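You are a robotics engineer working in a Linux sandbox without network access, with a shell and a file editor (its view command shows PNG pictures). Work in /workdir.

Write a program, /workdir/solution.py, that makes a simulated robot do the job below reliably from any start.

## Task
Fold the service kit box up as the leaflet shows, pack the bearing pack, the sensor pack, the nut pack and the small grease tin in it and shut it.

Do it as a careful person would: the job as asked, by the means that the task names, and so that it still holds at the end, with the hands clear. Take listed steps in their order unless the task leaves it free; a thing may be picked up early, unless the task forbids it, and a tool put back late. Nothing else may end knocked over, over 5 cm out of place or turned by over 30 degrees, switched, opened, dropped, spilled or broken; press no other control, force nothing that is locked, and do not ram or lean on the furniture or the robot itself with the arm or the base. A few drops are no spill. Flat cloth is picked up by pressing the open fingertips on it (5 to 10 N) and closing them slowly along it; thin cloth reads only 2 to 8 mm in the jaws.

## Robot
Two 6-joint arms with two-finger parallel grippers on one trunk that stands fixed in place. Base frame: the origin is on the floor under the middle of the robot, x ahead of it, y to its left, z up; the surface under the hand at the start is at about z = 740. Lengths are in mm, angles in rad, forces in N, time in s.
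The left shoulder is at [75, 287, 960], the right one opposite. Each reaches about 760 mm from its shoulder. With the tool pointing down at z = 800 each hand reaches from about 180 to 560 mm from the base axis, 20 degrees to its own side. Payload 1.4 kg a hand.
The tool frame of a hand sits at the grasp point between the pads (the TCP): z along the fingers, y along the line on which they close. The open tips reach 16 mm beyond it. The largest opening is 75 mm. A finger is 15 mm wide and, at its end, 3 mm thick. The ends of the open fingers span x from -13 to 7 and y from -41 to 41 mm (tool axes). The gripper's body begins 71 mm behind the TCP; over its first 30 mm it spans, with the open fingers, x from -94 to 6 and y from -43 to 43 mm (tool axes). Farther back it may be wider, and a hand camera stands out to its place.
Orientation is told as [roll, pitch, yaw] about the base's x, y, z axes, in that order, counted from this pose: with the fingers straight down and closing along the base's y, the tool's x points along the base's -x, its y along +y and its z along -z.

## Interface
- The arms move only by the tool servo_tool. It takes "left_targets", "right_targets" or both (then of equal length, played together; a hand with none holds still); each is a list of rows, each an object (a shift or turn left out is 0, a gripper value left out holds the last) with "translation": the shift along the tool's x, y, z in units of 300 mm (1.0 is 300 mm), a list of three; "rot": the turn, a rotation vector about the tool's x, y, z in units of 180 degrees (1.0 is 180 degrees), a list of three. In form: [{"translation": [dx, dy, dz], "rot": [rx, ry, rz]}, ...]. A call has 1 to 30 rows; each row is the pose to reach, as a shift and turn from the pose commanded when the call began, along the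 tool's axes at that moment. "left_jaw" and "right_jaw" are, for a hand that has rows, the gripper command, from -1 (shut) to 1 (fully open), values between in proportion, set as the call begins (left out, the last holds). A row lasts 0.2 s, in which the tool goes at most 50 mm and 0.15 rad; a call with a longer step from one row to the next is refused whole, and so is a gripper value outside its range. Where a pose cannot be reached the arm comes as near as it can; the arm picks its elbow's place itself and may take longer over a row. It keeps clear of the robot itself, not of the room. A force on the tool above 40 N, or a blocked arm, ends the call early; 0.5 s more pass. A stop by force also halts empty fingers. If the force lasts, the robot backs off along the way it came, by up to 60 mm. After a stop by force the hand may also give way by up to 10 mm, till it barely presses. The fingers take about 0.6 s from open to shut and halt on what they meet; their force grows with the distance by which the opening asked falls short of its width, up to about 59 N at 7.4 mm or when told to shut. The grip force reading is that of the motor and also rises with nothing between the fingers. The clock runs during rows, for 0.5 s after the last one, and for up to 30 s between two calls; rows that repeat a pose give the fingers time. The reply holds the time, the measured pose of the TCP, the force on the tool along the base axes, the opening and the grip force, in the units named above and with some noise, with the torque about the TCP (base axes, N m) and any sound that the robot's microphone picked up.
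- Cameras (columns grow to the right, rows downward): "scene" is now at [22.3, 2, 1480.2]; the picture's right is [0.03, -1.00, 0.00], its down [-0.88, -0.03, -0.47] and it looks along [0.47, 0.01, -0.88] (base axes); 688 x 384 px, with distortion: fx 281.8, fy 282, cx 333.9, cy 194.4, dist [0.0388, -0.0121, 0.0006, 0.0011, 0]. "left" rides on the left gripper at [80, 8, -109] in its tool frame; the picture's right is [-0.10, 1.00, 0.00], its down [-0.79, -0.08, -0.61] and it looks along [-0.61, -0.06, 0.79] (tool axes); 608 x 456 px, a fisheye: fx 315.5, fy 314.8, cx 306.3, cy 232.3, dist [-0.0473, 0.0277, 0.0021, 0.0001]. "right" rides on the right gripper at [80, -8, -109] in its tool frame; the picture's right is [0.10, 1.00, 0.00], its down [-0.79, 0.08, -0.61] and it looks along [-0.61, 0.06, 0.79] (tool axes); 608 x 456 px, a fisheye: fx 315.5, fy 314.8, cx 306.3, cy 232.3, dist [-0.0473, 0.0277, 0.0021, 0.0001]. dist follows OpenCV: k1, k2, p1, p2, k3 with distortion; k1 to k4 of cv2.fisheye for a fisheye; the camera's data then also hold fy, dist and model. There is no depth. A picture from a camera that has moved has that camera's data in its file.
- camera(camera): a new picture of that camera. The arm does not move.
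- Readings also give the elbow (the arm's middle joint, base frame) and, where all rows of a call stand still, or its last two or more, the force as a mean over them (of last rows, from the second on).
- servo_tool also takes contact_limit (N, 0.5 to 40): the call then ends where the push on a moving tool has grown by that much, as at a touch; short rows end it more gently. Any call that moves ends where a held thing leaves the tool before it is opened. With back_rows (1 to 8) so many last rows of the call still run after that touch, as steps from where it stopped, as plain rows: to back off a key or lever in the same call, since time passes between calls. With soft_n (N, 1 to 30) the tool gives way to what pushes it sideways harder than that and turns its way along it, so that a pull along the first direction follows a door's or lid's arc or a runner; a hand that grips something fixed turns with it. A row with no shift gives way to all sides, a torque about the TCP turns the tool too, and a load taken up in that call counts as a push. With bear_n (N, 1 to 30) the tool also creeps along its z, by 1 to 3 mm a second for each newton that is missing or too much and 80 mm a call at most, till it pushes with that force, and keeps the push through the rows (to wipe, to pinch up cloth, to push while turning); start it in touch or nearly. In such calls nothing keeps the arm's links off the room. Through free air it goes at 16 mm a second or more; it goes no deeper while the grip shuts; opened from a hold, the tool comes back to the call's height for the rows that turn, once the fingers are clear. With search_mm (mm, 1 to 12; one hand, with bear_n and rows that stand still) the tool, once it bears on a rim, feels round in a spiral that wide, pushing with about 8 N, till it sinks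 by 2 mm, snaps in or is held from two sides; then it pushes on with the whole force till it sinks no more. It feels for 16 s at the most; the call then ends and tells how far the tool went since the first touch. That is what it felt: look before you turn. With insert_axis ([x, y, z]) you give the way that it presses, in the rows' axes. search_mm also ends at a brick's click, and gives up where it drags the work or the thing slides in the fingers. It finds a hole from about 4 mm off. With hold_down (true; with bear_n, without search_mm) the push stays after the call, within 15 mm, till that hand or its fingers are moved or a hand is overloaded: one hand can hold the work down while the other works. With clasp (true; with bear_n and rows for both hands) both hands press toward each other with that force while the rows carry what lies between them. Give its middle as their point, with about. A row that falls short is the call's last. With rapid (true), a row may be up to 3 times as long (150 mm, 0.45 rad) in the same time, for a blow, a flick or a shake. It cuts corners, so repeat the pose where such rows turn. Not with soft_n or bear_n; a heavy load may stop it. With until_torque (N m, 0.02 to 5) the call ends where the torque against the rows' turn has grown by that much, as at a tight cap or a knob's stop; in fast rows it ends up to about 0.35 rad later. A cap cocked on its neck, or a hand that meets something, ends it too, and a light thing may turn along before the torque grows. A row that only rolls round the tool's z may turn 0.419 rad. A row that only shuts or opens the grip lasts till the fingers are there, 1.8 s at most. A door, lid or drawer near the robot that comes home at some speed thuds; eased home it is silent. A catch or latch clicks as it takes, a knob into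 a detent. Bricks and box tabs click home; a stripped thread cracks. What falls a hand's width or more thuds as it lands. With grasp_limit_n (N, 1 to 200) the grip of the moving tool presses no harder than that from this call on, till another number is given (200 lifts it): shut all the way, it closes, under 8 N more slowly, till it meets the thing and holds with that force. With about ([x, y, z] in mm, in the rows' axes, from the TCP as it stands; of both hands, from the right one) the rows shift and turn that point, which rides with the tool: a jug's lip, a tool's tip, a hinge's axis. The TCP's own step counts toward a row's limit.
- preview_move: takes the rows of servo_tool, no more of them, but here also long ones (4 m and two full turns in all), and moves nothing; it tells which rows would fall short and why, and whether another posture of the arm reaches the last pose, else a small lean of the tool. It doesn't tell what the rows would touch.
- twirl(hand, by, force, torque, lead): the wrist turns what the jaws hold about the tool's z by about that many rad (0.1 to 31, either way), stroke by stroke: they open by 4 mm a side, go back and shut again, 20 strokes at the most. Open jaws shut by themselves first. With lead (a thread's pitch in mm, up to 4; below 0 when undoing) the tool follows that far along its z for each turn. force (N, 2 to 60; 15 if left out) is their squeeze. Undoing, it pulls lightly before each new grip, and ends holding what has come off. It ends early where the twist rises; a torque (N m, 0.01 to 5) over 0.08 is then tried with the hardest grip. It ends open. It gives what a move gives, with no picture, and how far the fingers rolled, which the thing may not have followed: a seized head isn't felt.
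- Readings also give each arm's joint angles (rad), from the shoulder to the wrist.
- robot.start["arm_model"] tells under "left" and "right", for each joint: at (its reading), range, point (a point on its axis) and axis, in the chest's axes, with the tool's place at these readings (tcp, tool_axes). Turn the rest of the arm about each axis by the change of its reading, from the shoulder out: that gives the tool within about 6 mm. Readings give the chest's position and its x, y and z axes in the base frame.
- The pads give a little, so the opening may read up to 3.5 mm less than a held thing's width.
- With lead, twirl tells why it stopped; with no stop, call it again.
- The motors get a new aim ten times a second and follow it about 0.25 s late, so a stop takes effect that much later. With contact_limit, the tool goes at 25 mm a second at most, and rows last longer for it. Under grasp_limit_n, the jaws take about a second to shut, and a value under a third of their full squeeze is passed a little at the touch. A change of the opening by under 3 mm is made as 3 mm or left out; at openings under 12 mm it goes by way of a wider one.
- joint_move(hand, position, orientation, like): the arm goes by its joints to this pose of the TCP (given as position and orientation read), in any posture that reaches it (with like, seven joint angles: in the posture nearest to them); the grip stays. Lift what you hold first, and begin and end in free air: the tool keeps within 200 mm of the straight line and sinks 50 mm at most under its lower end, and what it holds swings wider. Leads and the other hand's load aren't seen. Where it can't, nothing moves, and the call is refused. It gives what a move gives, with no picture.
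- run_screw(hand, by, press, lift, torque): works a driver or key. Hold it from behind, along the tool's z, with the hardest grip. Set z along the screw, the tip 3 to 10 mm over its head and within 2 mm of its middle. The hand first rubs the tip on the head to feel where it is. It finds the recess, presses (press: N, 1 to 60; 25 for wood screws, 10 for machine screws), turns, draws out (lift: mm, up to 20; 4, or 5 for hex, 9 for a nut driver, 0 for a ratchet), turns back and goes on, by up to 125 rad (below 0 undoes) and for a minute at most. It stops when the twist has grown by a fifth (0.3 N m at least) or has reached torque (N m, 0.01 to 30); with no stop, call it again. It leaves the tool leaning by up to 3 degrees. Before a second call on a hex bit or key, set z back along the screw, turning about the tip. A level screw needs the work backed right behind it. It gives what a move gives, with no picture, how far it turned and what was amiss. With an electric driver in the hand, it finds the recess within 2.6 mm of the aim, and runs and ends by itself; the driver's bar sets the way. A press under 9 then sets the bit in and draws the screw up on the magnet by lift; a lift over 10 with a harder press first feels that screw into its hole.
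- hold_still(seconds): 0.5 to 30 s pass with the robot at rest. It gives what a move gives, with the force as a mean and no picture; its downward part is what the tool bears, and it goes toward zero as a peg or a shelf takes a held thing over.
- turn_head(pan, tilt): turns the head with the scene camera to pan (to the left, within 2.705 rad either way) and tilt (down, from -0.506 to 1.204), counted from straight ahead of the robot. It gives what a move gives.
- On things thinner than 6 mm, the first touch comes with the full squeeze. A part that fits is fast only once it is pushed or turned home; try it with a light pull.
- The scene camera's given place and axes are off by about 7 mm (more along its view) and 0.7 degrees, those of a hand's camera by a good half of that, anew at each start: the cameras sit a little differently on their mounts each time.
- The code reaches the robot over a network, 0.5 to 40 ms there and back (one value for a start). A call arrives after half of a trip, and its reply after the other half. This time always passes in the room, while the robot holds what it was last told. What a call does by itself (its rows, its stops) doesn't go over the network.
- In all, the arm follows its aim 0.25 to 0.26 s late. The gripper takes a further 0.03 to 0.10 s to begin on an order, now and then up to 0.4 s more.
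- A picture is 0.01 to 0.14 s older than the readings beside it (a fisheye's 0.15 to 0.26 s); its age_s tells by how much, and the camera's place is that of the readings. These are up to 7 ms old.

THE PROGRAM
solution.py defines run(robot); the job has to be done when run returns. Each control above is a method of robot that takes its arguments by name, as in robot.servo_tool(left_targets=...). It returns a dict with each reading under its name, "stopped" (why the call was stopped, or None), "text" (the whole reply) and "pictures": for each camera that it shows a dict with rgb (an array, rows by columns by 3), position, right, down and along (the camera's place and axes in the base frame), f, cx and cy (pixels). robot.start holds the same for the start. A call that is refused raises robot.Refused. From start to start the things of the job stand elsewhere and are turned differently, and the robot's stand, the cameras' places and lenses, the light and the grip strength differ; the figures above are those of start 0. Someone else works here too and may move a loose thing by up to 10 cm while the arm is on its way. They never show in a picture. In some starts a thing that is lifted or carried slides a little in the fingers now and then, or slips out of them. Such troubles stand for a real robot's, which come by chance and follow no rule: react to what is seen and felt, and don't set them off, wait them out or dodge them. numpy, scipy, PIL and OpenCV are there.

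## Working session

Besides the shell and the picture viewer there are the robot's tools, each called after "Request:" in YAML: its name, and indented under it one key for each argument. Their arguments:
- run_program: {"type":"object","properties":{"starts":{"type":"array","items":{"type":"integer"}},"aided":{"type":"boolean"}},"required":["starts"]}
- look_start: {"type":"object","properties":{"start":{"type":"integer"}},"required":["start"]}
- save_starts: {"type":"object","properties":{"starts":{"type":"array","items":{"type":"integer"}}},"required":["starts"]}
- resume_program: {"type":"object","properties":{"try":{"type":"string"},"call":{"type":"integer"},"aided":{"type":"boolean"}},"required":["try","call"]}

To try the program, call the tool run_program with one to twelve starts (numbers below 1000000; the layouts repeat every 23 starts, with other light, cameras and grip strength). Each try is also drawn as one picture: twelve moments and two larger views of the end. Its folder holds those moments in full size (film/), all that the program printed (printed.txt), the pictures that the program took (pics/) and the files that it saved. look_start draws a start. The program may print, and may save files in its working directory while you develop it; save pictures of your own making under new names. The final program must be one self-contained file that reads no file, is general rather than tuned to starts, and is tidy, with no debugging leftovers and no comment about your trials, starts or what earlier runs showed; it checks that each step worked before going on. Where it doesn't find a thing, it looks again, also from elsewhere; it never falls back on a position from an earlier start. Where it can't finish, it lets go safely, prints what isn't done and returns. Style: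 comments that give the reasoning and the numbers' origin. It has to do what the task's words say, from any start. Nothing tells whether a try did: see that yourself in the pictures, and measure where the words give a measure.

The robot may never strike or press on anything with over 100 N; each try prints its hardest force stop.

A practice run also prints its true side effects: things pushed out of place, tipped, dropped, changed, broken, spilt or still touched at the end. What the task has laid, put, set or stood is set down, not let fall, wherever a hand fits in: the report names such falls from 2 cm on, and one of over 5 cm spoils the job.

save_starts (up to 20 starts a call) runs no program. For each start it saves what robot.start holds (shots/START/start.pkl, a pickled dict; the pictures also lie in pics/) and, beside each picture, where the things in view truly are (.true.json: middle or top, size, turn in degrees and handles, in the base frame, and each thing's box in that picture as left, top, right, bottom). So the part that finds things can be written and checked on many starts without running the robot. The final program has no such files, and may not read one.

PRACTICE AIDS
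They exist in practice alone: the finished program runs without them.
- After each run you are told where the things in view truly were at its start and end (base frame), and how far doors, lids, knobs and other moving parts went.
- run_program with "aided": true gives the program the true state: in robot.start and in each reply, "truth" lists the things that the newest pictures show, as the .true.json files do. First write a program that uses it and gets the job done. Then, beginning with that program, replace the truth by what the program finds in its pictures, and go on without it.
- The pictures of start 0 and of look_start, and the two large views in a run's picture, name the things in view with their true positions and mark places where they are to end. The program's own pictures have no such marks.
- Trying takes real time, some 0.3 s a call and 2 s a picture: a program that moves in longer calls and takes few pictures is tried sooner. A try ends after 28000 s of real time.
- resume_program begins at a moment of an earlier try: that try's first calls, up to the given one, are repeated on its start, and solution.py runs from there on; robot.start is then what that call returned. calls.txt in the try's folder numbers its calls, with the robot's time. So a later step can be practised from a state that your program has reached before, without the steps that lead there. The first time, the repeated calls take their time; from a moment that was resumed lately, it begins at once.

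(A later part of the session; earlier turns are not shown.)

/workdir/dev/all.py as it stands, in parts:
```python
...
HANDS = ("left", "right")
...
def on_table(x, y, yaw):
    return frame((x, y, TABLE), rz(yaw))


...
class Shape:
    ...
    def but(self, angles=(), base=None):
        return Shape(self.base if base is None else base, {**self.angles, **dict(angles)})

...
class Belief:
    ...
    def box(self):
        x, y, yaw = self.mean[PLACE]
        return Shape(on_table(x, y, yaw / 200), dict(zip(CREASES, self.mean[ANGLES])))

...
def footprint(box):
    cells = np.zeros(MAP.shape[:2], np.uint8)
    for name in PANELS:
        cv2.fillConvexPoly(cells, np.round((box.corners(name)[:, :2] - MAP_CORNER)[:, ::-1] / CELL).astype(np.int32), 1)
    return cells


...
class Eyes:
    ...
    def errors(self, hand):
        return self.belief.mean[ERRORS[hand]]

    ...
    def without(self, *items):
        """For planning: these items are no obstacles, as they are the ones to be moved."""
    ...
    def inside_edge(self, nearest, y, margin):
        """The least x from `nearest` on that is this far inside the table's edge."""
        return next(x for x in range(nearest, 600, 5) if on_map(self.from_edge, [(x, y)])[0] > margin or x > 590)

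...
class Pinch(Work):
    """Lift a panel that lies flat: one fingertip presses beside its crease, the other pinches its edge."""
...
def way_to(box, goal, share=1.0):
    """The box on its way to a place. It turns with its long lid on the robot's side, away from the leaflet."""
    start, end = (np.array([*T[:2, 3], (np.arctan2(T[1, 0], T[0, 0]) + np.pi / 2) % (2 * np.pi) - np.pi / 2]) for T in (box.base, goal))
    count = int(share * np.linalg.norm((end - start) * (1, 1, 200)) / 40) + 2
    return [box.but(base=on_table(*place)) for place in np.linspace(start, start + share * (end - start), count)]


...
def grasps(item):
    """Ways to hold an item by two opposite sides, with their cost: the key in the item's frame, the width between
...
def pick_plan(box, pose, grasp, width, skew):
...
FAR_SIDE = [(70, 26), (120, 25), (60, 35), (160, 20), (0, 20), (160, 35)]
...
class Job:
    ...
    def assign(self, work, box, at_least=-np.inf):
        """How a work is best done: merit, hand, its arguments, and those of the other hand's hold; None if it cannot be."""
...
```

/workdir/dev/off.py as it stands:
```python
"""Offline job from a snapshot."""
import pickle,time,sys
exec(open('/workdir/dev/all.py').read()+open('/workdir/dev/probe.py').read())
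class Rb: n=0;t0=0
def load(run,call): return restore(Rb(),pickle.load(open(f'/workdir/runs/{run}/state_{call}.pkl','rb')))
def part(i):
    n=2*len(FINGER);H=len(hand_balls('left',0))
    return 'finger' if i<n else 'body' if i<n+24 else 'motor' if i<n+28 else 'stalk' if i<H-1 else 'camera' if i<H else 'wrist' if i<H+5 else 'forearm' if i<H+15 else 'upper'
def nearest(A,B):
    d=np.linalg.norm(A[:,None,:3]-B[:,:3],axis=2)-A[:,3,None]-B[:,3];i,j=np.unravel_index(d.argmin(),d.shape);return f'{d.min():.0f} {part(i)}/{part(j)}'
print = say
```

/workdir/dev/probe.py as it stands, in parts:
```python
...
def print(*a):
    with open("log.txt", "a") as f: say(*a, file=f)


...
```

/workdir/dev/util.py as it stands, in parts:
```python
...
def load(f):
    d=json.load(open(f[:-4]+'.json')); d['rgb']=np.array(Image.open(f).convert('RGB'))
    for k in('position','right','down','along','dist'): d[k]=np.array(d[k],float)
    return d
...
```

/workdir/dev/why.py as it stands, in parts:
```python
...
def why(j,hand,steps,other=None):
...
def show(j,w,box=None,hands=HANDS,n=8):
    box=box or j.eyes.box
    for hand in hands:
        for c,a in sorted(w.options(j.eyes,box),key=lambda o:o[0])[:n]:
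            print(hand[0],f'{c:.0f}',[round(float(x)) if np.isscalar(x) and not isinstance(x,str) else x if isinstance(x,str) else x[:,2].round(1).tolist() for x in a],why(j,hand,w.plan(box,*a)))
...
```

```bash
cd /workdir && python3 - <<'E'
import glob,re
for d in sorted(glob.glob('runs/11[24]_*')+glob.glob('runs/108_*')):
    L=open(d+'/log.txt').read().split('\n')
    i=next((k for k,l in enumerate(L) if '== sweep of the front' in l),None)
    if i is None: continue
    pin=sum('== pinch of the top' in l for l in L[:i])
    before=[m for l in L[:i] for m in re.findall(r' i=(\S+)',l)][-1:]
    j=next(k for k in range(i+1,len(L)) if L[k].startswith('--'))
    print(d[5:],'pinches',pin,'i before',before,L[i][23:50],'->',re.findall(r' ([fit]=\S+)',L[j-1]),re.search(r'box (.*)',L[i-1]).group(1))
E
sed -n '/^class Twist/,/^class Lift/p' src/f_fold.py
```

```text
108_start69 pinches 2 i before ['34(34)'] right 38 [0, [0.1, 0.2, -1. -> ['f=42(37)', 'i=32(41)'] [404.7 -21.2  -9.7]
108_start70 pinches 1 i before ['17(17)'] right 38 [0, [0.1, 0.2, -1. -> ['f=49(48)', 'i=20(19)'] [403.7  49.  -12.1]
108_start71 pinches 3 i before ['23(22)'] right 37 [0, [0.1, 0.2, -1. -> ['f=52(50)', 'i=18(23)'] [410.2  51.2 -12. ]
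108_start72 pinches 2 i before ['16'] right 33 [-59, [0.1, 0.2, - -> ['f=53(50)', 'i=14(19)'] [443.8  19.4  -9.4]
108_start74 pinches 2 i before ['22'] right 37 [0, [0.1, 0.2, -1. -> ['f=49(48)', 'i=23(23)'] [403.2  52.2 -11.9]
108_start75 pinches 2 i before ['19(15)'] right 38 [0, [0.1, 0.2, -1. -> ['f=49(49)', 'i=18(17)'] [403.9  53.4 -11.7]
108_start77 pinches 2 i before ['34'] right 36 [59, [0.1, 0.2, -1 -> ['f=37(37)', 'i=42(41)'] [404.2  -4.1   0.3]
108_start78 pinches 1 i before ['17'] right 38 [0, [0.1, 0.2, -1. -> ['f=49(50)', 'i=19(19)'] [403.   51.7 -11.9]
108_start79 pinches 2 i before ['23(16)'] right 37 [0, [0.1, 0.2, -1. -> ['f=48(48)', 't=0(7)', 'i=26(18)'] [442.8 -20.1 -10.2]
108_start80 pinches 2 i before ['20'] right 38 [0, [0.1, 0.2, -1. -> ['f=48(47)', 'i=25(22)'] [404.4  53.3 -11.1]
108_start81 pinches 1 i before ['28(18)'] right 37 [59, [0.1, 0.2, -1 -> ['f=51(50)', 'i=21(20)'] [403.6  16.9  -9.5]
108_start82 pinches 2 i before ['20(24)'] right 37 [59, [0.1, 0.2, -1 -> ['f=50(46)', 'i=19(26)'] [442.7 -23.2  -9.3]
112_start73 pinches 2 i before ['29'] right 37 [0, [0.1, 0.2, -1. -> ['f=0(-0)', 'i=30(29)'] [404.4  51.  -11.7]
112_start83 pinches 2 i before ['14'] right 38 [0, [0.1, 0.2, -1. -> ['f=52(49)', 'i=12(16)'] [403.8  52.3 -12. ]
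112_start84 pinches 2 i before ['21(18)'] right 38 [0, [0.1, 0.2, -1. -> ['f=49(49)', 'i=20(20)'] [403.8  53.4 -11.9]
112_start85 pinches 3 i before ['34(31)'] right 38 [0, [0.1, 0.2, -1. -> ['f=39(37)', 'i=37(37)'] [403.2  51.7 -12.1]
112_start86 pinches 1 i before ['20(19)'] right 38 [0, [0.1, 0.2, -1. -> ['f=52(49)', 'i=15(21)'] [404.8  48.7 -12.3]
112_start87 pinches 3 i before ['22(22)'] right 37 [0, [0.1, 0.2, -1. -> ['f=49(48)', 'i=22(23)'] [404.4  53.  -12. ]
112_start88 pinches 2 i before ['32(32)'] right 38 [0, [0.1, 0.2, -1. -> ['f=41(34)', 'i=29(42)'] [403.5  52.1 -11.4]
112_start89 pinches 1 i before ['21(18)'] right 37 [-59, [0.1, 0.2, - -> ['f=49(49)', 'i=22(20)'] [402.5  18.1 -10.2]
112_start90 pinches 2 i before ['21(20)'] right 36 [0, [0.1, 0.2, -1. -> ['f=47(48)', 'i=26(23)'] [406.1  51.6 -11.7]
112_start91 pinches 3 i before ['30(23)'] right 35 [-59, [-0.1, 0.2,  -> ['f=49(47)', 'i=25(24)'] [402.4  17.9  -9.7]
112_start92 pinches 2 i before ['25(22)'] right 37 [0, [-0.1, 0.2, -1 -> ['f=48(46)', 'i=20(23)'] [404.5  -2.7   0. ]
112_start99 pinches 1 i before ['25(19)'] right 36 [-59, [-0.1, 0.2,  -> ['f=50(50)', 'i=21(21)'] [405.7  69.4  26.2]
114_start101 pinches 1 i before ['25'] right 36 [59, [0.1, 0.2, -1 -> ['f=49', 'i=20'] [403.8  18.5  -9.7]
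114_start102 pinches 2 i before ['31'] right 36 [-59, [0.1, 0.2, - -> ['f=33', 'i=43'] [448.2 -22.3  -9.8]
114_start103 pinches 3 i before ['53'] right 38 [0, [0.1, 0.2, -1. -> ['f=4', 'i=62'] [404.4  50.6 -12.5]
114_start104 pinches 3 i before ['15'] right 36 [59, [0.1, 0.2, -1 -> ['f=50', 'i=21'] [404.5  14.7 -10.4]
114_start106 pinches 2 i before ['20'] right 37 [59, [0.1, 0.2, -1 -> ['f=49', 'i=20'] [404.3  18.8  -9.5]
114_start107 pinches 2 i before ['30'] right 38 [0, [0.1, 0.2, -1. -> ['f=45', 'i=25'] [403.   51.9 -12.1]
114_start108 pinches 2 i before ['58'] right 38 [0, [0.1, 0.2, -1. -> ['f=4', 'i=61'] [405.   52.7 -11.9]
114_start109 pinches 1 i before ['22'] right 38 [0, [0.1, 0.2, -1. -> ['f=51', 'i=21'] [404.2  54.1 -11.8]
114_start110 pinches 3 i before ['17'] right 38 [0, [0.1, 0.2, -1. -> ['f=49', 'i=19'] [403.6  53.6 -11.7]
114_start111 pinches 2 i before ['58'] right 38 [0, [0.1, 0.2, -1. -> ['f=2', 'i=62'] [403.5  52.7 -11.3]
class Twist(Work):
    """Fingers that reach down along an ear's upright crease, hold the ear by its faces and turn it in."""

    def options(self, eyes, box):
        return [(abs(lean) / 2 + 2 * (150 - top) + i, (top, sign, lean, upright))
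                for sign in (1, -1) for lean in (0, -12, 12, -24, 24) for top in (150, 142, 134) for i, upright in enumerate((89, 80))]

    def plan(self, box, top, sign, lean, upright):
        name, side = self.name, PANELS[self.name].parent
        start, held = box.angles[name], box.but({side: upright})
        down, radius = -np.sign(box.crease(name)[2, 1]), PANELS[name].length - (9 if sign > 0 else 16)

        def step(shape, angle, opening, **manner):
            R = held.crease(name, fold=angle)[:3, :3] @ axes((0, down, 0), (sign, 0, 0)) @ ry(np.radians(lean))
            key = key_at(np.eye(4), apply(shape.crease(name, fold=angle), (radius, down * 4, 0)), R)
            return Step(key, opening, shape.but({name: angle}), [name], **manner)

        wide = 30 + abs(upright - box.angles[side]) / 2
        steps = [step(box, start, wide), step(held, start, wide)] + [step(held, angle, 3, grip=40) for angle in stages(start, top, 25)]
        steps[-1].hold = 12
        rest = min(SET * top, 90)
        steps += [step(held, rest, 3, grip=40), step(box, rest, 3, grip=40), step(box, rest, 24)]
        return [drawn_out(steps[0], 45)] + steps + [drawn_out(steps[-1], 45)]

    def outcome(self, box):
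        return {self.name: (84, 25)}


class Roll(Work):
    """Open fingers astride the front wall: the leading one rolls the inner wall over, the other backs the front."""

    def options(self, eyes, box):
        return [(abs(along - 40) / 2, (along, sign)) for along in (40, 30, 50, 58) for sign in (1, -1)]

    def plan(self, box, along, sign):
        start, top, inner = (box.angles[name] for name in ("front", "top", "inner"))
        C, family = box.crease("front", sign * along), with_children("front")
        touching, wide = family + ["front ear+", "front ear-"], 52

        def on_wall(front, top, over):
            """The spot on the inner wall that the leading fingertip keeps to."""
            return (polar(PANELS["front"].length, front) + polar(PANELS["top"].length, front + top) + polar(34, front + over) +
                    polar(CARD / 2, front + over - 90))

        def step(front, top, over, force, tilt=36, opening=wide):
            key = key_at(C, on_wall(front, top, over), across(90 - tilt, sign), (0, -sign * opening / 2, TIP), force)
            return Step(key, opening, box.but({"front": front, "top": top, "inner": over - top}), touching, speed=25)

        steps = []
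        for angle in np.linspace(start, 90, 3):
            steps.append(step(angle, top, top + inner, polar(2.2 * (angle - start) / (90 - start + 1), angle + 90)))
            steps[-1].key = against(steps[-1].key, C[:3, 0], steps[-1].box, family, wide).pushing(steps[-1].key.force)
        steps = [Step(steps[0].key.shifted(turn(C, shift)), wide, box) for shift in ((30, 0, 40), (10, 0, 0))] + steps
        steps += [step(90, 12, over, polar(3.5, 180 + over)) for over in np.linspace(top + inner, 90, 4)[1:]]
        backing = np.array([CARD / 2, 0, 22])
        for top, over, press, squeeze in ((12, 100, 12, 0), (15, 120, 16, 4), (25, 140, 14, 7), (45, 160, 12, 8), (60, 180, 12, 9)):
            line = on_wall(90, top, over) - backing
            tilt = np.clip(np.degrees(np.arctan2(line[2], -line[0])) - (over - 100) / 10, -5, 36)
            steps.append(step(90, top, over, (0, 0, -press), tilt, np.linalg.norm(line)))
            steps[-1].opening -= squeeze
        done = steps[-1].box.but({"top": 90, "inner": 90, "side+": 90, "side-": 90})

        def seat(lean, height, press, opening=10, grip=8):
            key = key_at(C, (-3.4, 0, height), across(90, sign, lean), (-6, 0, TIP))
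            return Step(Key(key.pose, (0, 0, -press), (-85, 0, -71)), opening, done, touching + ["body", "side+", "side-"], speed=20, grip=grip)

        steps += [seat(0, 19, 0), seat(12, 9, 5), seat(24, 9, 10), seat(26, 9, 20), seat(20, 9, 0), seat(20, 9, 0, 26, None)]
        return steps + [seat(0, 75, 0, 26, None)]

    def act(self, space, hand, steps):
        arms, clicks = space.arms, space.arms.clicks
        space.perform(hand, steps[:8])
        for step in steps[8:13]:
            space.perform(hand, [step])
            space.eyes.note("roll", hand)  # DEV
            if arms.lag(hand)[2] < -20:
                raise Trouble("the inner wall has jammed")
        if not 6 < arms.opening(hand) < 17:
            raise Trouble("the two walls are not between the fingers")
        if space.perform(hand, steps[13:-3]):
            for press in (25, 29, 33, 37, 41):
                if arms.clicks >= clicks + 2 or arms.opening(hand) < 5 or not arms.move(rest=4, **{hand: steps[-4].key.pushing((0, 0, -press))}):
                    break
                space.eyes.note(f"seat {press}", hand)  # DEV
        self.locked = arms.clicks > clicks
        return space.perform(hand, steps[-3:])

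    def outcome(self, box):
        if not self.locked:
            return {"front": (55, 20), "top": (30, 10), "inner": (70, 25)}
        return LOCKED


class Seat(Work):
    """The tabs click while the inner wall still stands 1.5 mm high: shut fingertips on its top press it home."""
    spots = None

    def options(self, eyes, box):
        # The fingertips' end is twice as wide as it is thick, and is safest lying across the wall.
        return [(abs(along) / 5 + abs(lean) + 8 * abs(cos(roll)), (along, lean, roll))
                for along in (0, -30, 30) for lean in (0, -12, 12) for roll in range(0, 360, 45)]

    def plan(self, box, along, lean, roll):
        key = key_at(box.base, (along, -71, 55.5), axes((sin(lean), 0, -cos(lean)), (cos(roll), sin(roll), 0)))
        touching, above = with_children("front") + ["front ear+", "front ear-"], Step(key.shifted(55 * UP), 0, box)
        presses = [Step(key.pushing(-press * UP), 0, box, touching, speed=25) for press in (10, 38, 0)]
        return [above, Step(key.shifted(6 * UP), 0, box, touching, exact=True)] + presses + [above]

    def act(self, space, hand, steps):
        arms = space.arms
        if not space.perform(hand, steps[:3]) or arms.lag(hand)[2] > 9:
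            raise Trouble("the fingertips are not on the wall")
        # The creases give at some 25 N; the robot stops at 40.
        for press in range(28, 52, 3):
            if not arms.move(rest=5, **{hand: steps[2].key.pushing(-press * UP)}) or arms.reply[hand + "_contact_force"][2] > 32:
                self.seated = apply(arms.pose(hand), (0, 0, TIP))[2] > TABLE + 20
                space.eyes.note(f"seat {press}", hand)  # DEV
                break
        return space.perform(hand, steps[-2:])

    def outcome(self, box):
        return {"top": (90, 0), "inner": (90, 0)} if self.seated else {}


class Lift(Work):
```

```bash
cd /workdir && python3 - <<'E'
import glob,re
for d in sorted(glob.glob('runs/11[24]_*')+glob.glob('runs/108_*')):
    L=open(d+'/log.txt').read().split('\n')
    out=[]
    for i,l in enumerate(L):
        if '== pinch of the top' in l:
            j=next(k for k in range(i+1,len(L)) if L[k].startswith('--'))
            held=[' '.join(re.findall(r' ([fit]=\S+)',x.split('|')[0]))+' w'+re.search(r' w (\S+)',x).group(1) for x in L[i:j] if x.startswith('held')]
            out.append(l[21]+re.search(r'\[.*\]',l).group(0).replace(' ','')+' {'+''.join(held)+'} '+' '.join(re.findall(r' ([fit]=\S+)',L[j-1])))
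    print(d[9:],' | '.join(out))
E
```

```text
start69 r[-57,-1,0,38] {t=6 i=38 w52.2} i=13(18) | r[-57,-1,0,38] {i=62 w45.5} i=34(34)
start70 r[-57,-1,-15,38] {t=6 i=38 w52.4} i=17(17)
start71 r[-57,-1,0,28] {t=14 i=21 w57.8} i=15(7) | r[-57,-1,0,28] {t=9 i=30 w53.3} i=16(13) | r[-57,-1,0,28] {t=5 i=44 w51.5} i=23(22)
start72 r[-57,-1,0,28] {t=14 i=19 w57.8} i=13(6) | r[-57,-1,0,33] {t=6 i=35 w50.6} i=22(16)
start74 r[-57,-1,0,33] {t=13 i=27 w55.7} i=17(11) | r[-57,-1,0,33] {t=4 i=44 w49.0} i=27(22)
start75 r[-57,-1,0,28] {t=14 i=22 w59.3} i=8(8) | r[-57,-1,0,28] {t=8 i=33 w52.9} i=19(15)
start77 r[-57,-1,0,38] {t=5 i=40 w52.9}  | r[-57,-1,0,38] {i=63 w45.1} i=49(34)
start78 r[0,-1,-15,38] {t=7 i=37 w49.7} i=22(17)
start79 r[0,-1,-15,33] {t=15 i=22 w50.5} i=12(7) | r[0,-1,-15,33] {t=15 i=36 w49.5} i=24(16)
start80 r[-57,-1,0,28] {t=16 i=19 w58.6} i=10(6) | r[0,-1,-15,38] {t=9 i=43 w46.2} i=24(20)
start81 l[-57,-1,0,38] {i=40 w50.2} i=51(18)
start82 r[0,-1,-15,38] {t=9 i=34 w47.8} i=7(13) | r[0,-1,-15,33] {t=7 i=48 w44.5} i=20(24)
start73 l[0,-1,-15,38] {t=11 i=33 w49.7} i=19(14) | l[-57,-1,0,38] {t=6 i=55 w46.5} i=38(29)
start83 r[-57,-1,0,28] {t=13 i=21 w58.5} i=16(7) | r[-57,-1,0,33] {t=12 i=32 w54.0} i=21(14)
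start84 r[-57,-1,0,28] {t=14 i=22 w59.3} i=17(7) | r[-57,-1,0,33] {t=7 i=38 w52.5} i=21(18)
start85 r[-57,-1,0,28] {t=15 i=17 w55.9} i=11(4) | r[0,-1,-15,38] {t=10 i=38 w47.5} i=15(18) | r[0,-1,-15,38] {t=7 i=57 w42.9} i=34(31)
start86 l[-57,-1,0,38] {t=4 i=40 w52.2} i=20(19)
start87 l[0,-1,0,28] {t=13 i=24 w57.0} i=11(9) | l[0,-1,0,23] {t=10 i=27 w49.9} i=11(11) | r[-57,-1,0,33] {t=7 i=44 w52.2} i=22(22)
start88 l[-57,-1,0,38] {t=8 i=35 w52.9} i=18(16) | l[-57,-1,0,38] {i=59 w44.1} i=32(32)
start89 r[0,-1,-15,38] {t=6 i=38 w48.3} i=21(18)
start90 r[-57,-1,0,33] {t=8 i=30 w53.8} i=13(12) | r[-57,-1,0,28] {t=4 i=41 w47.6} i=21(20)
start91 r[-57,-1,0,28] {t=16 i=19 w59.5} i=16(6) | r[-57,-1,0,23] {t=15 i=21 w55.2} i=13(7) | r[0,-1,-15,38] {t=6 i=46 w45.1} i=29(23)
start92 r[-57,-1,0,33] {t=13 i=27 w57.1} i=14(11) | r[-57,-1,0,33] {t=6 i=44 w52.0} i=25(22)
start99 l[57,1,0,38] {t=4 i=40 w52.5} i=25(19)
start100 
start101 r[0,-1,-15,38] { w49.8} i=25
start102 r[0,-1,-15,38] { w50.0} i=13 | r[0,-1,-15,38] { w43.8} i=31
start103 r[-57,-1,0,28] { w56.0} i=9 | r[-57,-1,0,33] { w48.6}  | r[-57,-1,0,28] { w3.8} i=53
start104 r[-57,-1,0,28] { w59.4} i=13 | r[-57,-1,0,28] { w52.6} i=12 | r[-57,-1,0,23] { w54.6} i=15
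start105 
start106 r[-57,-1,0,28] { w60.9} i=13 | r[-57,-1,0,33] { w52.5} 
start107 r[-57,-1,0,28] { w59.4} i=14 | r[0,-1,-15,38] { w44.9} i=30
start108 l[-57,-1,0,38] { w52.1} i=18 | l[-57,-1,0,38] { w2.7} i=58
start109 l[-57,-1,0,38] { w57.1} i=22
start110 l[0,-1,0,28] { w50.5} i=10 | l[0,-1,0,28] { w49.6} i=17 | r[-57,-1,0,28] { w49.0} i=17
start111 l[-57,-1,0,38] { w52.9} i=20 | l[-57,-1,0,38] { w2.5} i=58
```

```bash
cd /workdir && cut -c1-180 runs/114_start105/log.txt; echo; cut -c1-200 runs/114_start100/log.txt
```

```text
-- advance call 15 30s real 24s box [497.1 170.4   6.8]
== slide of the box: left 17 [[-76.0, 292.0, 0.0], [1.0, 0.0, 0.0], [-0.3, 0.0, -1.0]] None call 15
-- advance call 32 55s real 47s box [504.3 167.5   2.7]
== slide of the box: left 19 [[-88.0, -160.0, 0.0], [1.0, 0.0, 0.0], [-0.1, -0.2, -1.0]] None call 32
-- advance call 49 79s real 67s box [515.8 172.3   6.2]
== pinch of the side-: left 9 [-47, -1, 0, 23] None call 49
excess 2
held 112s call 63  | l [-65.8  43.9  -7.3] want [-86.5  46.8   1.5] F [-1.2  0.  21.2] w 0.8 0.0
  #12 l 117s 31/31 d[-3.   0.6  0.2] s-=5?
  #13 s 117s 113/116 s-=5
-- advance call 67 117s real 104s box [520.3 171.3   5.6]
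== slide of the box: left 26 [[-143.0, 50.0, 0.0], [1.0, 0.0, 0.0], [-0.3, 0.0, -1.0]] None call 67
-- advance call 84 140s real 124s box [544.2 173.8   5.7]
== slide of the box: left 17 [[-76.0, 292.0, 0.0], [1.0, 0.0, 0.0], [-0.3, 0.0, -1.0]] None call 84
-- advance call 103 164s real 145s box [550.6 168.6   1.5]
== pinch of the side-: left -1 [0, 1, 0, 23] None call 103
excess 1
held 206s call 121  | l [-87.8   4.8  -0.4] want [-86.5  -0.    1.5] F [-4.3  1.5 23.6] w 47.8 7.4
  #19 l 210s 54/54 d[ 0.7 -2.   0.3] s-=13?
  #20 s 210s 104/104 s-=14
-- advance call 125 210s real 185s box [551.7 169.3   1.2]
== sweep of the side-: left 40 [0, [0.3, 0.0, -1.0]] (0, -158) call 125
  #23 r 278s 132/141 d[-1.6  1.9 -0.6] s-=84?
  #24 l 278s 80/82 d[ 2.6 -1.2  0.3] s-=83
-- advance call 166 278s real 263s box [553.2 168.5   1. ]

-- advance call 15 33s real 25s box [395.5 291.4  14.4]
== pinch of the side-: left 17 [0, -1, 0, 38] None call 15
excess 11
STOP stopped in row 23 (left hand): the force on the tool passed its limit at 40 N (the readings are from after the stop); the commanded pose is now the measured one []
pinch of the side-: the hand was stopped
  #8 l 61s 32/32 d[ 0.3 -0.3 -0.6] s-=2?
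  #9 s 61s 101/102 s-=5
-- advance call 31 61s real 56s box [396.7 290.2  14.6]
== pinch of the side-: left 16 [0, -1, 0, 33] None call 31
excess 9
held 97s call 47  | l [-65.9  -6.4  -7.7] want [-86.5  -0.    1.5] F [-1.4  0.7 10.2] w 0.0 0.0
  #11 l 101s 30/31 d[-2.7  1.3 -0.6] s-=8?
  #12 s 101s 95/99 s-=10
-- advance call 51 101s real 96s box [400.9 291.   14.9]
== pinch of the side-: left 22 [0, -1, 0, 28] None call 51
excess 8
held 136s call 68  | l [-85.5  -1.6   4.5] want [-86.5  -0.    1.5] F [-1.9  0.6 11.4] w 47.0 10.5
  #14 l 140s 30/31 d[-2.1  1.3 -0.3] s-=13?
  #15 s 140s 100/100 s-=15
-- advance call 72 140s real 135s box [404.7 291.5  14.9]
== sweep of the side-: left 18 [47, [0.0, 0.0, -1.0]] (0, -158) call 72
  #18 r 216s 114/122 d[2.2 1.2 0.6] s-=83?
  #19 l 216s 73/73 d[-1.2 -0.6  0.1] s-=86 fe-=0?
  #20 s 216s 84/85 fe-=-5
-- advance call 110 216s real 235s box [404.5 291.   14.9]
-- carry call 110 216s real 243s box [404.5 291.   14.9]
== carry bearing pack: right z [ 0.   0.5 -0.9] [554.9 -87.6] -> [ 520. -180.  740.] call 110
grasp 237s call 116  | r [  55.6 -409.     4. ] want [  54.6 -409.1    5. ] F [-0.1 -0.2  0.9] w 39.7 15.3
-- carry call 126 249s real 270s box [404.4 291.1  14.9]
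== carry nut pack: right z [-0.  -0.3 -1. ] [291.6 -64.2] -> [ 300. -220.  740.] call 126
grasp 261s call 133  | r [-198.7 -319.4    3.2] want [-200.3 -319.7    3.6] F [-0.7  0.3  0.1] w 39.4 12.2
-- carry call 143 275s real 296s box [404.3 291.5  14.8]
== carry sensor pack: right z [ 0.   0.3 -1. ] [420.   32.4] -> [ 420. -220.  740.] call 143
grasp 295s call 151  | r [ -46.5 -254.     2.2] want [ -48.5 -256.4    3.6] F [-2.1 -0.2  0.3] w 35.4 8.6
-- carry call 161 308s real 325s box [403.7 291.4  14.9]
-- rake call 161 308s real 326s box [403.7 291.4  14.9]
-- carry call 164 314s real 331s box [404.3 291.2  14.8]
-- rake call 164 314s real 332s box [404.3 291.2  14.8]
-- carry call 167 318s real 336s box [404.2 291.1  14.8]
-- rake call 167 318s real 336s box [404.2 291.1  14.8]
```

```bash
cd /workdir/dev && export OMP_NUM_THREADS=1 OPENBLAS_NUM_THREADS=1 && cat > _t.py <<'E'
from why import *
j=load('114_start105',166);e=j.eyes
print('edge x', [(y,e.inside_edge(100,y,0)) for y in range(-200,500,100)])
for y,yaw in FAR_SIDE:
    x=e.inside_edge(405,y,100);g=on_table(x,y,np.radians(yaw))
    print(x,y,yaw,[round(float(e.to_leaflet[footprint(b)>0].min())) for b in way_to(e.box,g)])
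for run in ('112_start90','108_start82'):
    e=load(run,15).eyes;print(run,'edge x', [(y,e.inside_edge(100,y,0)) for y in range(-200,500,100)])
j=load('114_start100',161);e=j.eyes;it=e.items['small grease tin'];print(it.pose[:3,3])
pose=it.pose
with e.without(it):
  for hand in HANDS:
    res=[]
    for c,g in grasps(it):
        st=pick_plan(e.box,pose,*g); w=why(j,hand,st); r=re.findall(r'(-?\d+)@',w); res.append((min(map(int,r)),np.round(st[0].key.pose[:3,2],2).tolist(),np.round(st[0].key.pose[:3,0],1).tolist(),w))
    for r in sorted(res,reverse=True)[:6]: print(hand,r)
E
python3 _t.py; ls ../runs/114_start105/pics | head -12
```

```text
edge x [(-200, 355), (-100, 355), (0, 350), (100, 350), (200, 350), (300, 350), (400, 350)]
445 70 26 [58, 89, 116, 130, 147, 168]
445 120 25 [58, 94, 121, 143, 162]
445 60 35 [58, 91, 110, 126, 142, 160]
445 160 20 [58, 93, 120, 143, 162]
445 0 20 [58, 84, 112, 133, 153, 170, 190]
445 160 35 [58, 88, 104, 116, 130, 144]
112_start90 edge x [(-200, 295), (-100, 295), (0, 295), (100, 295), (200, 295), (300, 295), (400, 300)]
108_start82 edge x [(-200, 345), (-100, 345), (0, 340), (100, 340), (200, 340), (300, 340), (400, 340)]
[238.7  94.  740. ]
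left (2, [-0.1, 0.24, -0.97], [-0.4, 0.9, 0.3], "reach 30@(0, 'q4') clear 2@(1, 'self')")
left (-1, [-0.2, 0.16, -0.97], [-0.8, 0.6, 0.3], "reach 27@(0, 'q4') clear -1@(2, 'self')")
left (-5, [0.0, 0.0, -1.0], [-0.4, 0.9, 0.0], "reach 61@(0, 'g1') clear -5@(1, 'self')")
left (-8, [-0.04, -0.26, -0.97], [-0.1, -1.0, 0.3], "reach 12@(2, 'q6') clear -8@(1, 'self')")
left (-9, [0.1, -0.24, -0.97], [-0.4, 0.9, -0.3], "reach 64@(2, 'g1') clear -9@(1, 'self')")
left (-10, [0.19, -0.46, -0.87], [-0.3, 0.8, -0.5], "reach 38@(2, 'q3') clear -10@(1, 'self')")
right (-5, [-0.55, 0.43, -0.72], [0.6, -0.4, -0.7], "reach 39@(0, 'q6') clear -5@(2, 'self')")
right (-5, [-0.61, 0.48, -0.63], [0.5, -0.4, -0.8], "reach 35@(0, 'q6') clear -5@(2, 'box')")
right (-5, [-0.61, 0.48, -0.63], [0.5, -0.4, -0.8], "reach 32@(0, 'q6') clear -5@(2, 'box')")
right (-8, [-0.49, 0.07, -0.87], [0.9, -0.1, -0.5], "reach -7@(0, 'q6') clear -8@(2, 'self')")
right (-10, [-0.55, 0.43, -0.72], [0.6, -0.4, -0.7], "reach 41@(0, 'q6') clear -10@(2, 'self')")
right (-15, [-0.29, 0.72, -0.63], [0.2, -0.6, -0.8], "reach 74@(0, 'g1') clear -15@(2, 'self')")
000_left.json
000_left.png
000_right.json
000_right.png
000_scene.json
000_scene.png
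005_scene.json
005_scene.png
007_left.json
007_left.png
010_left.json
010_left.png
```

```bash
cd /workdir/dev && export OMP_NUM_THREADS=1 OPENBLAS_NUM_THREADS=1 && cat > _t.py <<'E'
from why import *
j=load('114_start105',166);e=j.eyes
w=Pinch('side+',FAR_SIDE)
with e.without(*e.items.values()):
  for x in (445,430,415):
    print(x,[ (lambda c: c and (round(c[0]),c[1][0]))(j.assign(w,e.box.but(base=on_table(x,y,np.radians(yaw))))) for y,yaw in FAR_SIDE+[(0,-15),(-50,-32),(260,20),(300,0)]])
  show(j,w,e.box.but(base=on_table(445,160,np.radians(20))),['left'],14)
for h in HANDS: print(e.errors(h))
import glob
print([(d[-3:].lstrip('t'),load(d.split('/')[-1],15).eyes.inside_edge(100,50,0)) for d in sorted(glob.glob('../runs/114_*')+glob.glob('../runs/108_*')+glob.glob('../runs/112_*')) if glob.glob(d+'/state_15.pkl')])
E
python3 _t.py
```

```text
445 [(24, 'l'), (41, 'l'), (40, 'l'), (42, 'l'), (14, 'l'), (41, 'l'), (-4, 'r'), (28, 'r'), (35, 'l'), (30, 'l')]
430 [(40, 'l'), (42, 'l'), (40, 'l'), (43, 'l'), (23, 'l'), (42, 'l'), (-2, 'r'), (39, 'r'), (40, 'l'), (30, 'l')]
415 [(40, 'l'), (41, 'l'), (39, 'l'), (44, 'l'), (24, 'l'), (42, 'l'), (24, 'r'), (39, 'r'), (40, 'l'), (30, 'l')]
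l 0 [0, 1, 0, 38] reach -35@(0, 'q3') clear 28@(13, 'box')
l 0 [0, -1, 0, 38] reach -11@(13, 'q6') clear 53@(7, 'box')
l 2 [-47, 1, 0, 38] reach -63@(0, 'q3') clear 7@(11, 'box')
l 2 [-47, -1, 0, 38] reach -20@(13, 'q6') clear 99@()
l 2 [47, 1, 0, 38] reach 24@(10, 'g4') clear 20@(10, 'box')
l 2 [47, -1, 0, 38] reach -0@(13, 'q6') clear 7@(11, 'box')
l 8 [0, 1, 0, 33] reach -35@(0, 'q3') clear 31@(13, 'box')
l 8 [0, -1, 0, 33] reach -11@(13, 'q6') clear 53@(7, 'box')
l 9 [-47, 1, 0, 33] reach -63@(0, 'q3') clear 9@(11, 'box')
l 9 [-47, -1, 0, 33] reach -20@(13, 'q6') clear 99@()
l 9 [47, 1, 0, 33] reach 25@(0, 'q3') clear 20@(11, 'box')
l 9 [47, -1, 0, 33] reach -0@(13, 'q6') clear 9@(11, 'box')
l 15 [0, 1, 0, 28] reach -35@(0, 'q3') clear 34@(13, 'box')
l 15 [0, 1, -15, 38] reach 13@(10, 'g4') clear 27@(13, 'box')
[-0.5 -0.9  1.3  2.8  0.5  0.2  0.   0.1 -0.   1.6  1.5 -0.  13.9 -0.4 -1.6 -0.4 -3.   0.6  0.3  0.1 -0.6 -1.1 -1.4 -0.6]
[ 0.3  0.4  0.8 -2.6 -0.5 -0.9  0.  -0.   0.   0.9  0.9  0.   3.1 -0.1 -0.3 -0.5 -3.   0.3  0.3 -0.8  0.2 -1.  -1.   0.6]
[('71', 315), ('72', 350), ('75', 195), ('77', 205), ('80', 195), ('81', 255), ('82', 340), ('73', 255), ('83', 295), ('85', 295), ('86', 205), ('88', 255), ('89', 290), ('90', 295), ('100', 200), ('103', 200), ('104', 255), ('105', 350), ('106', 295), ('108', 295), ('109', 195), ('111', 255)]
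```

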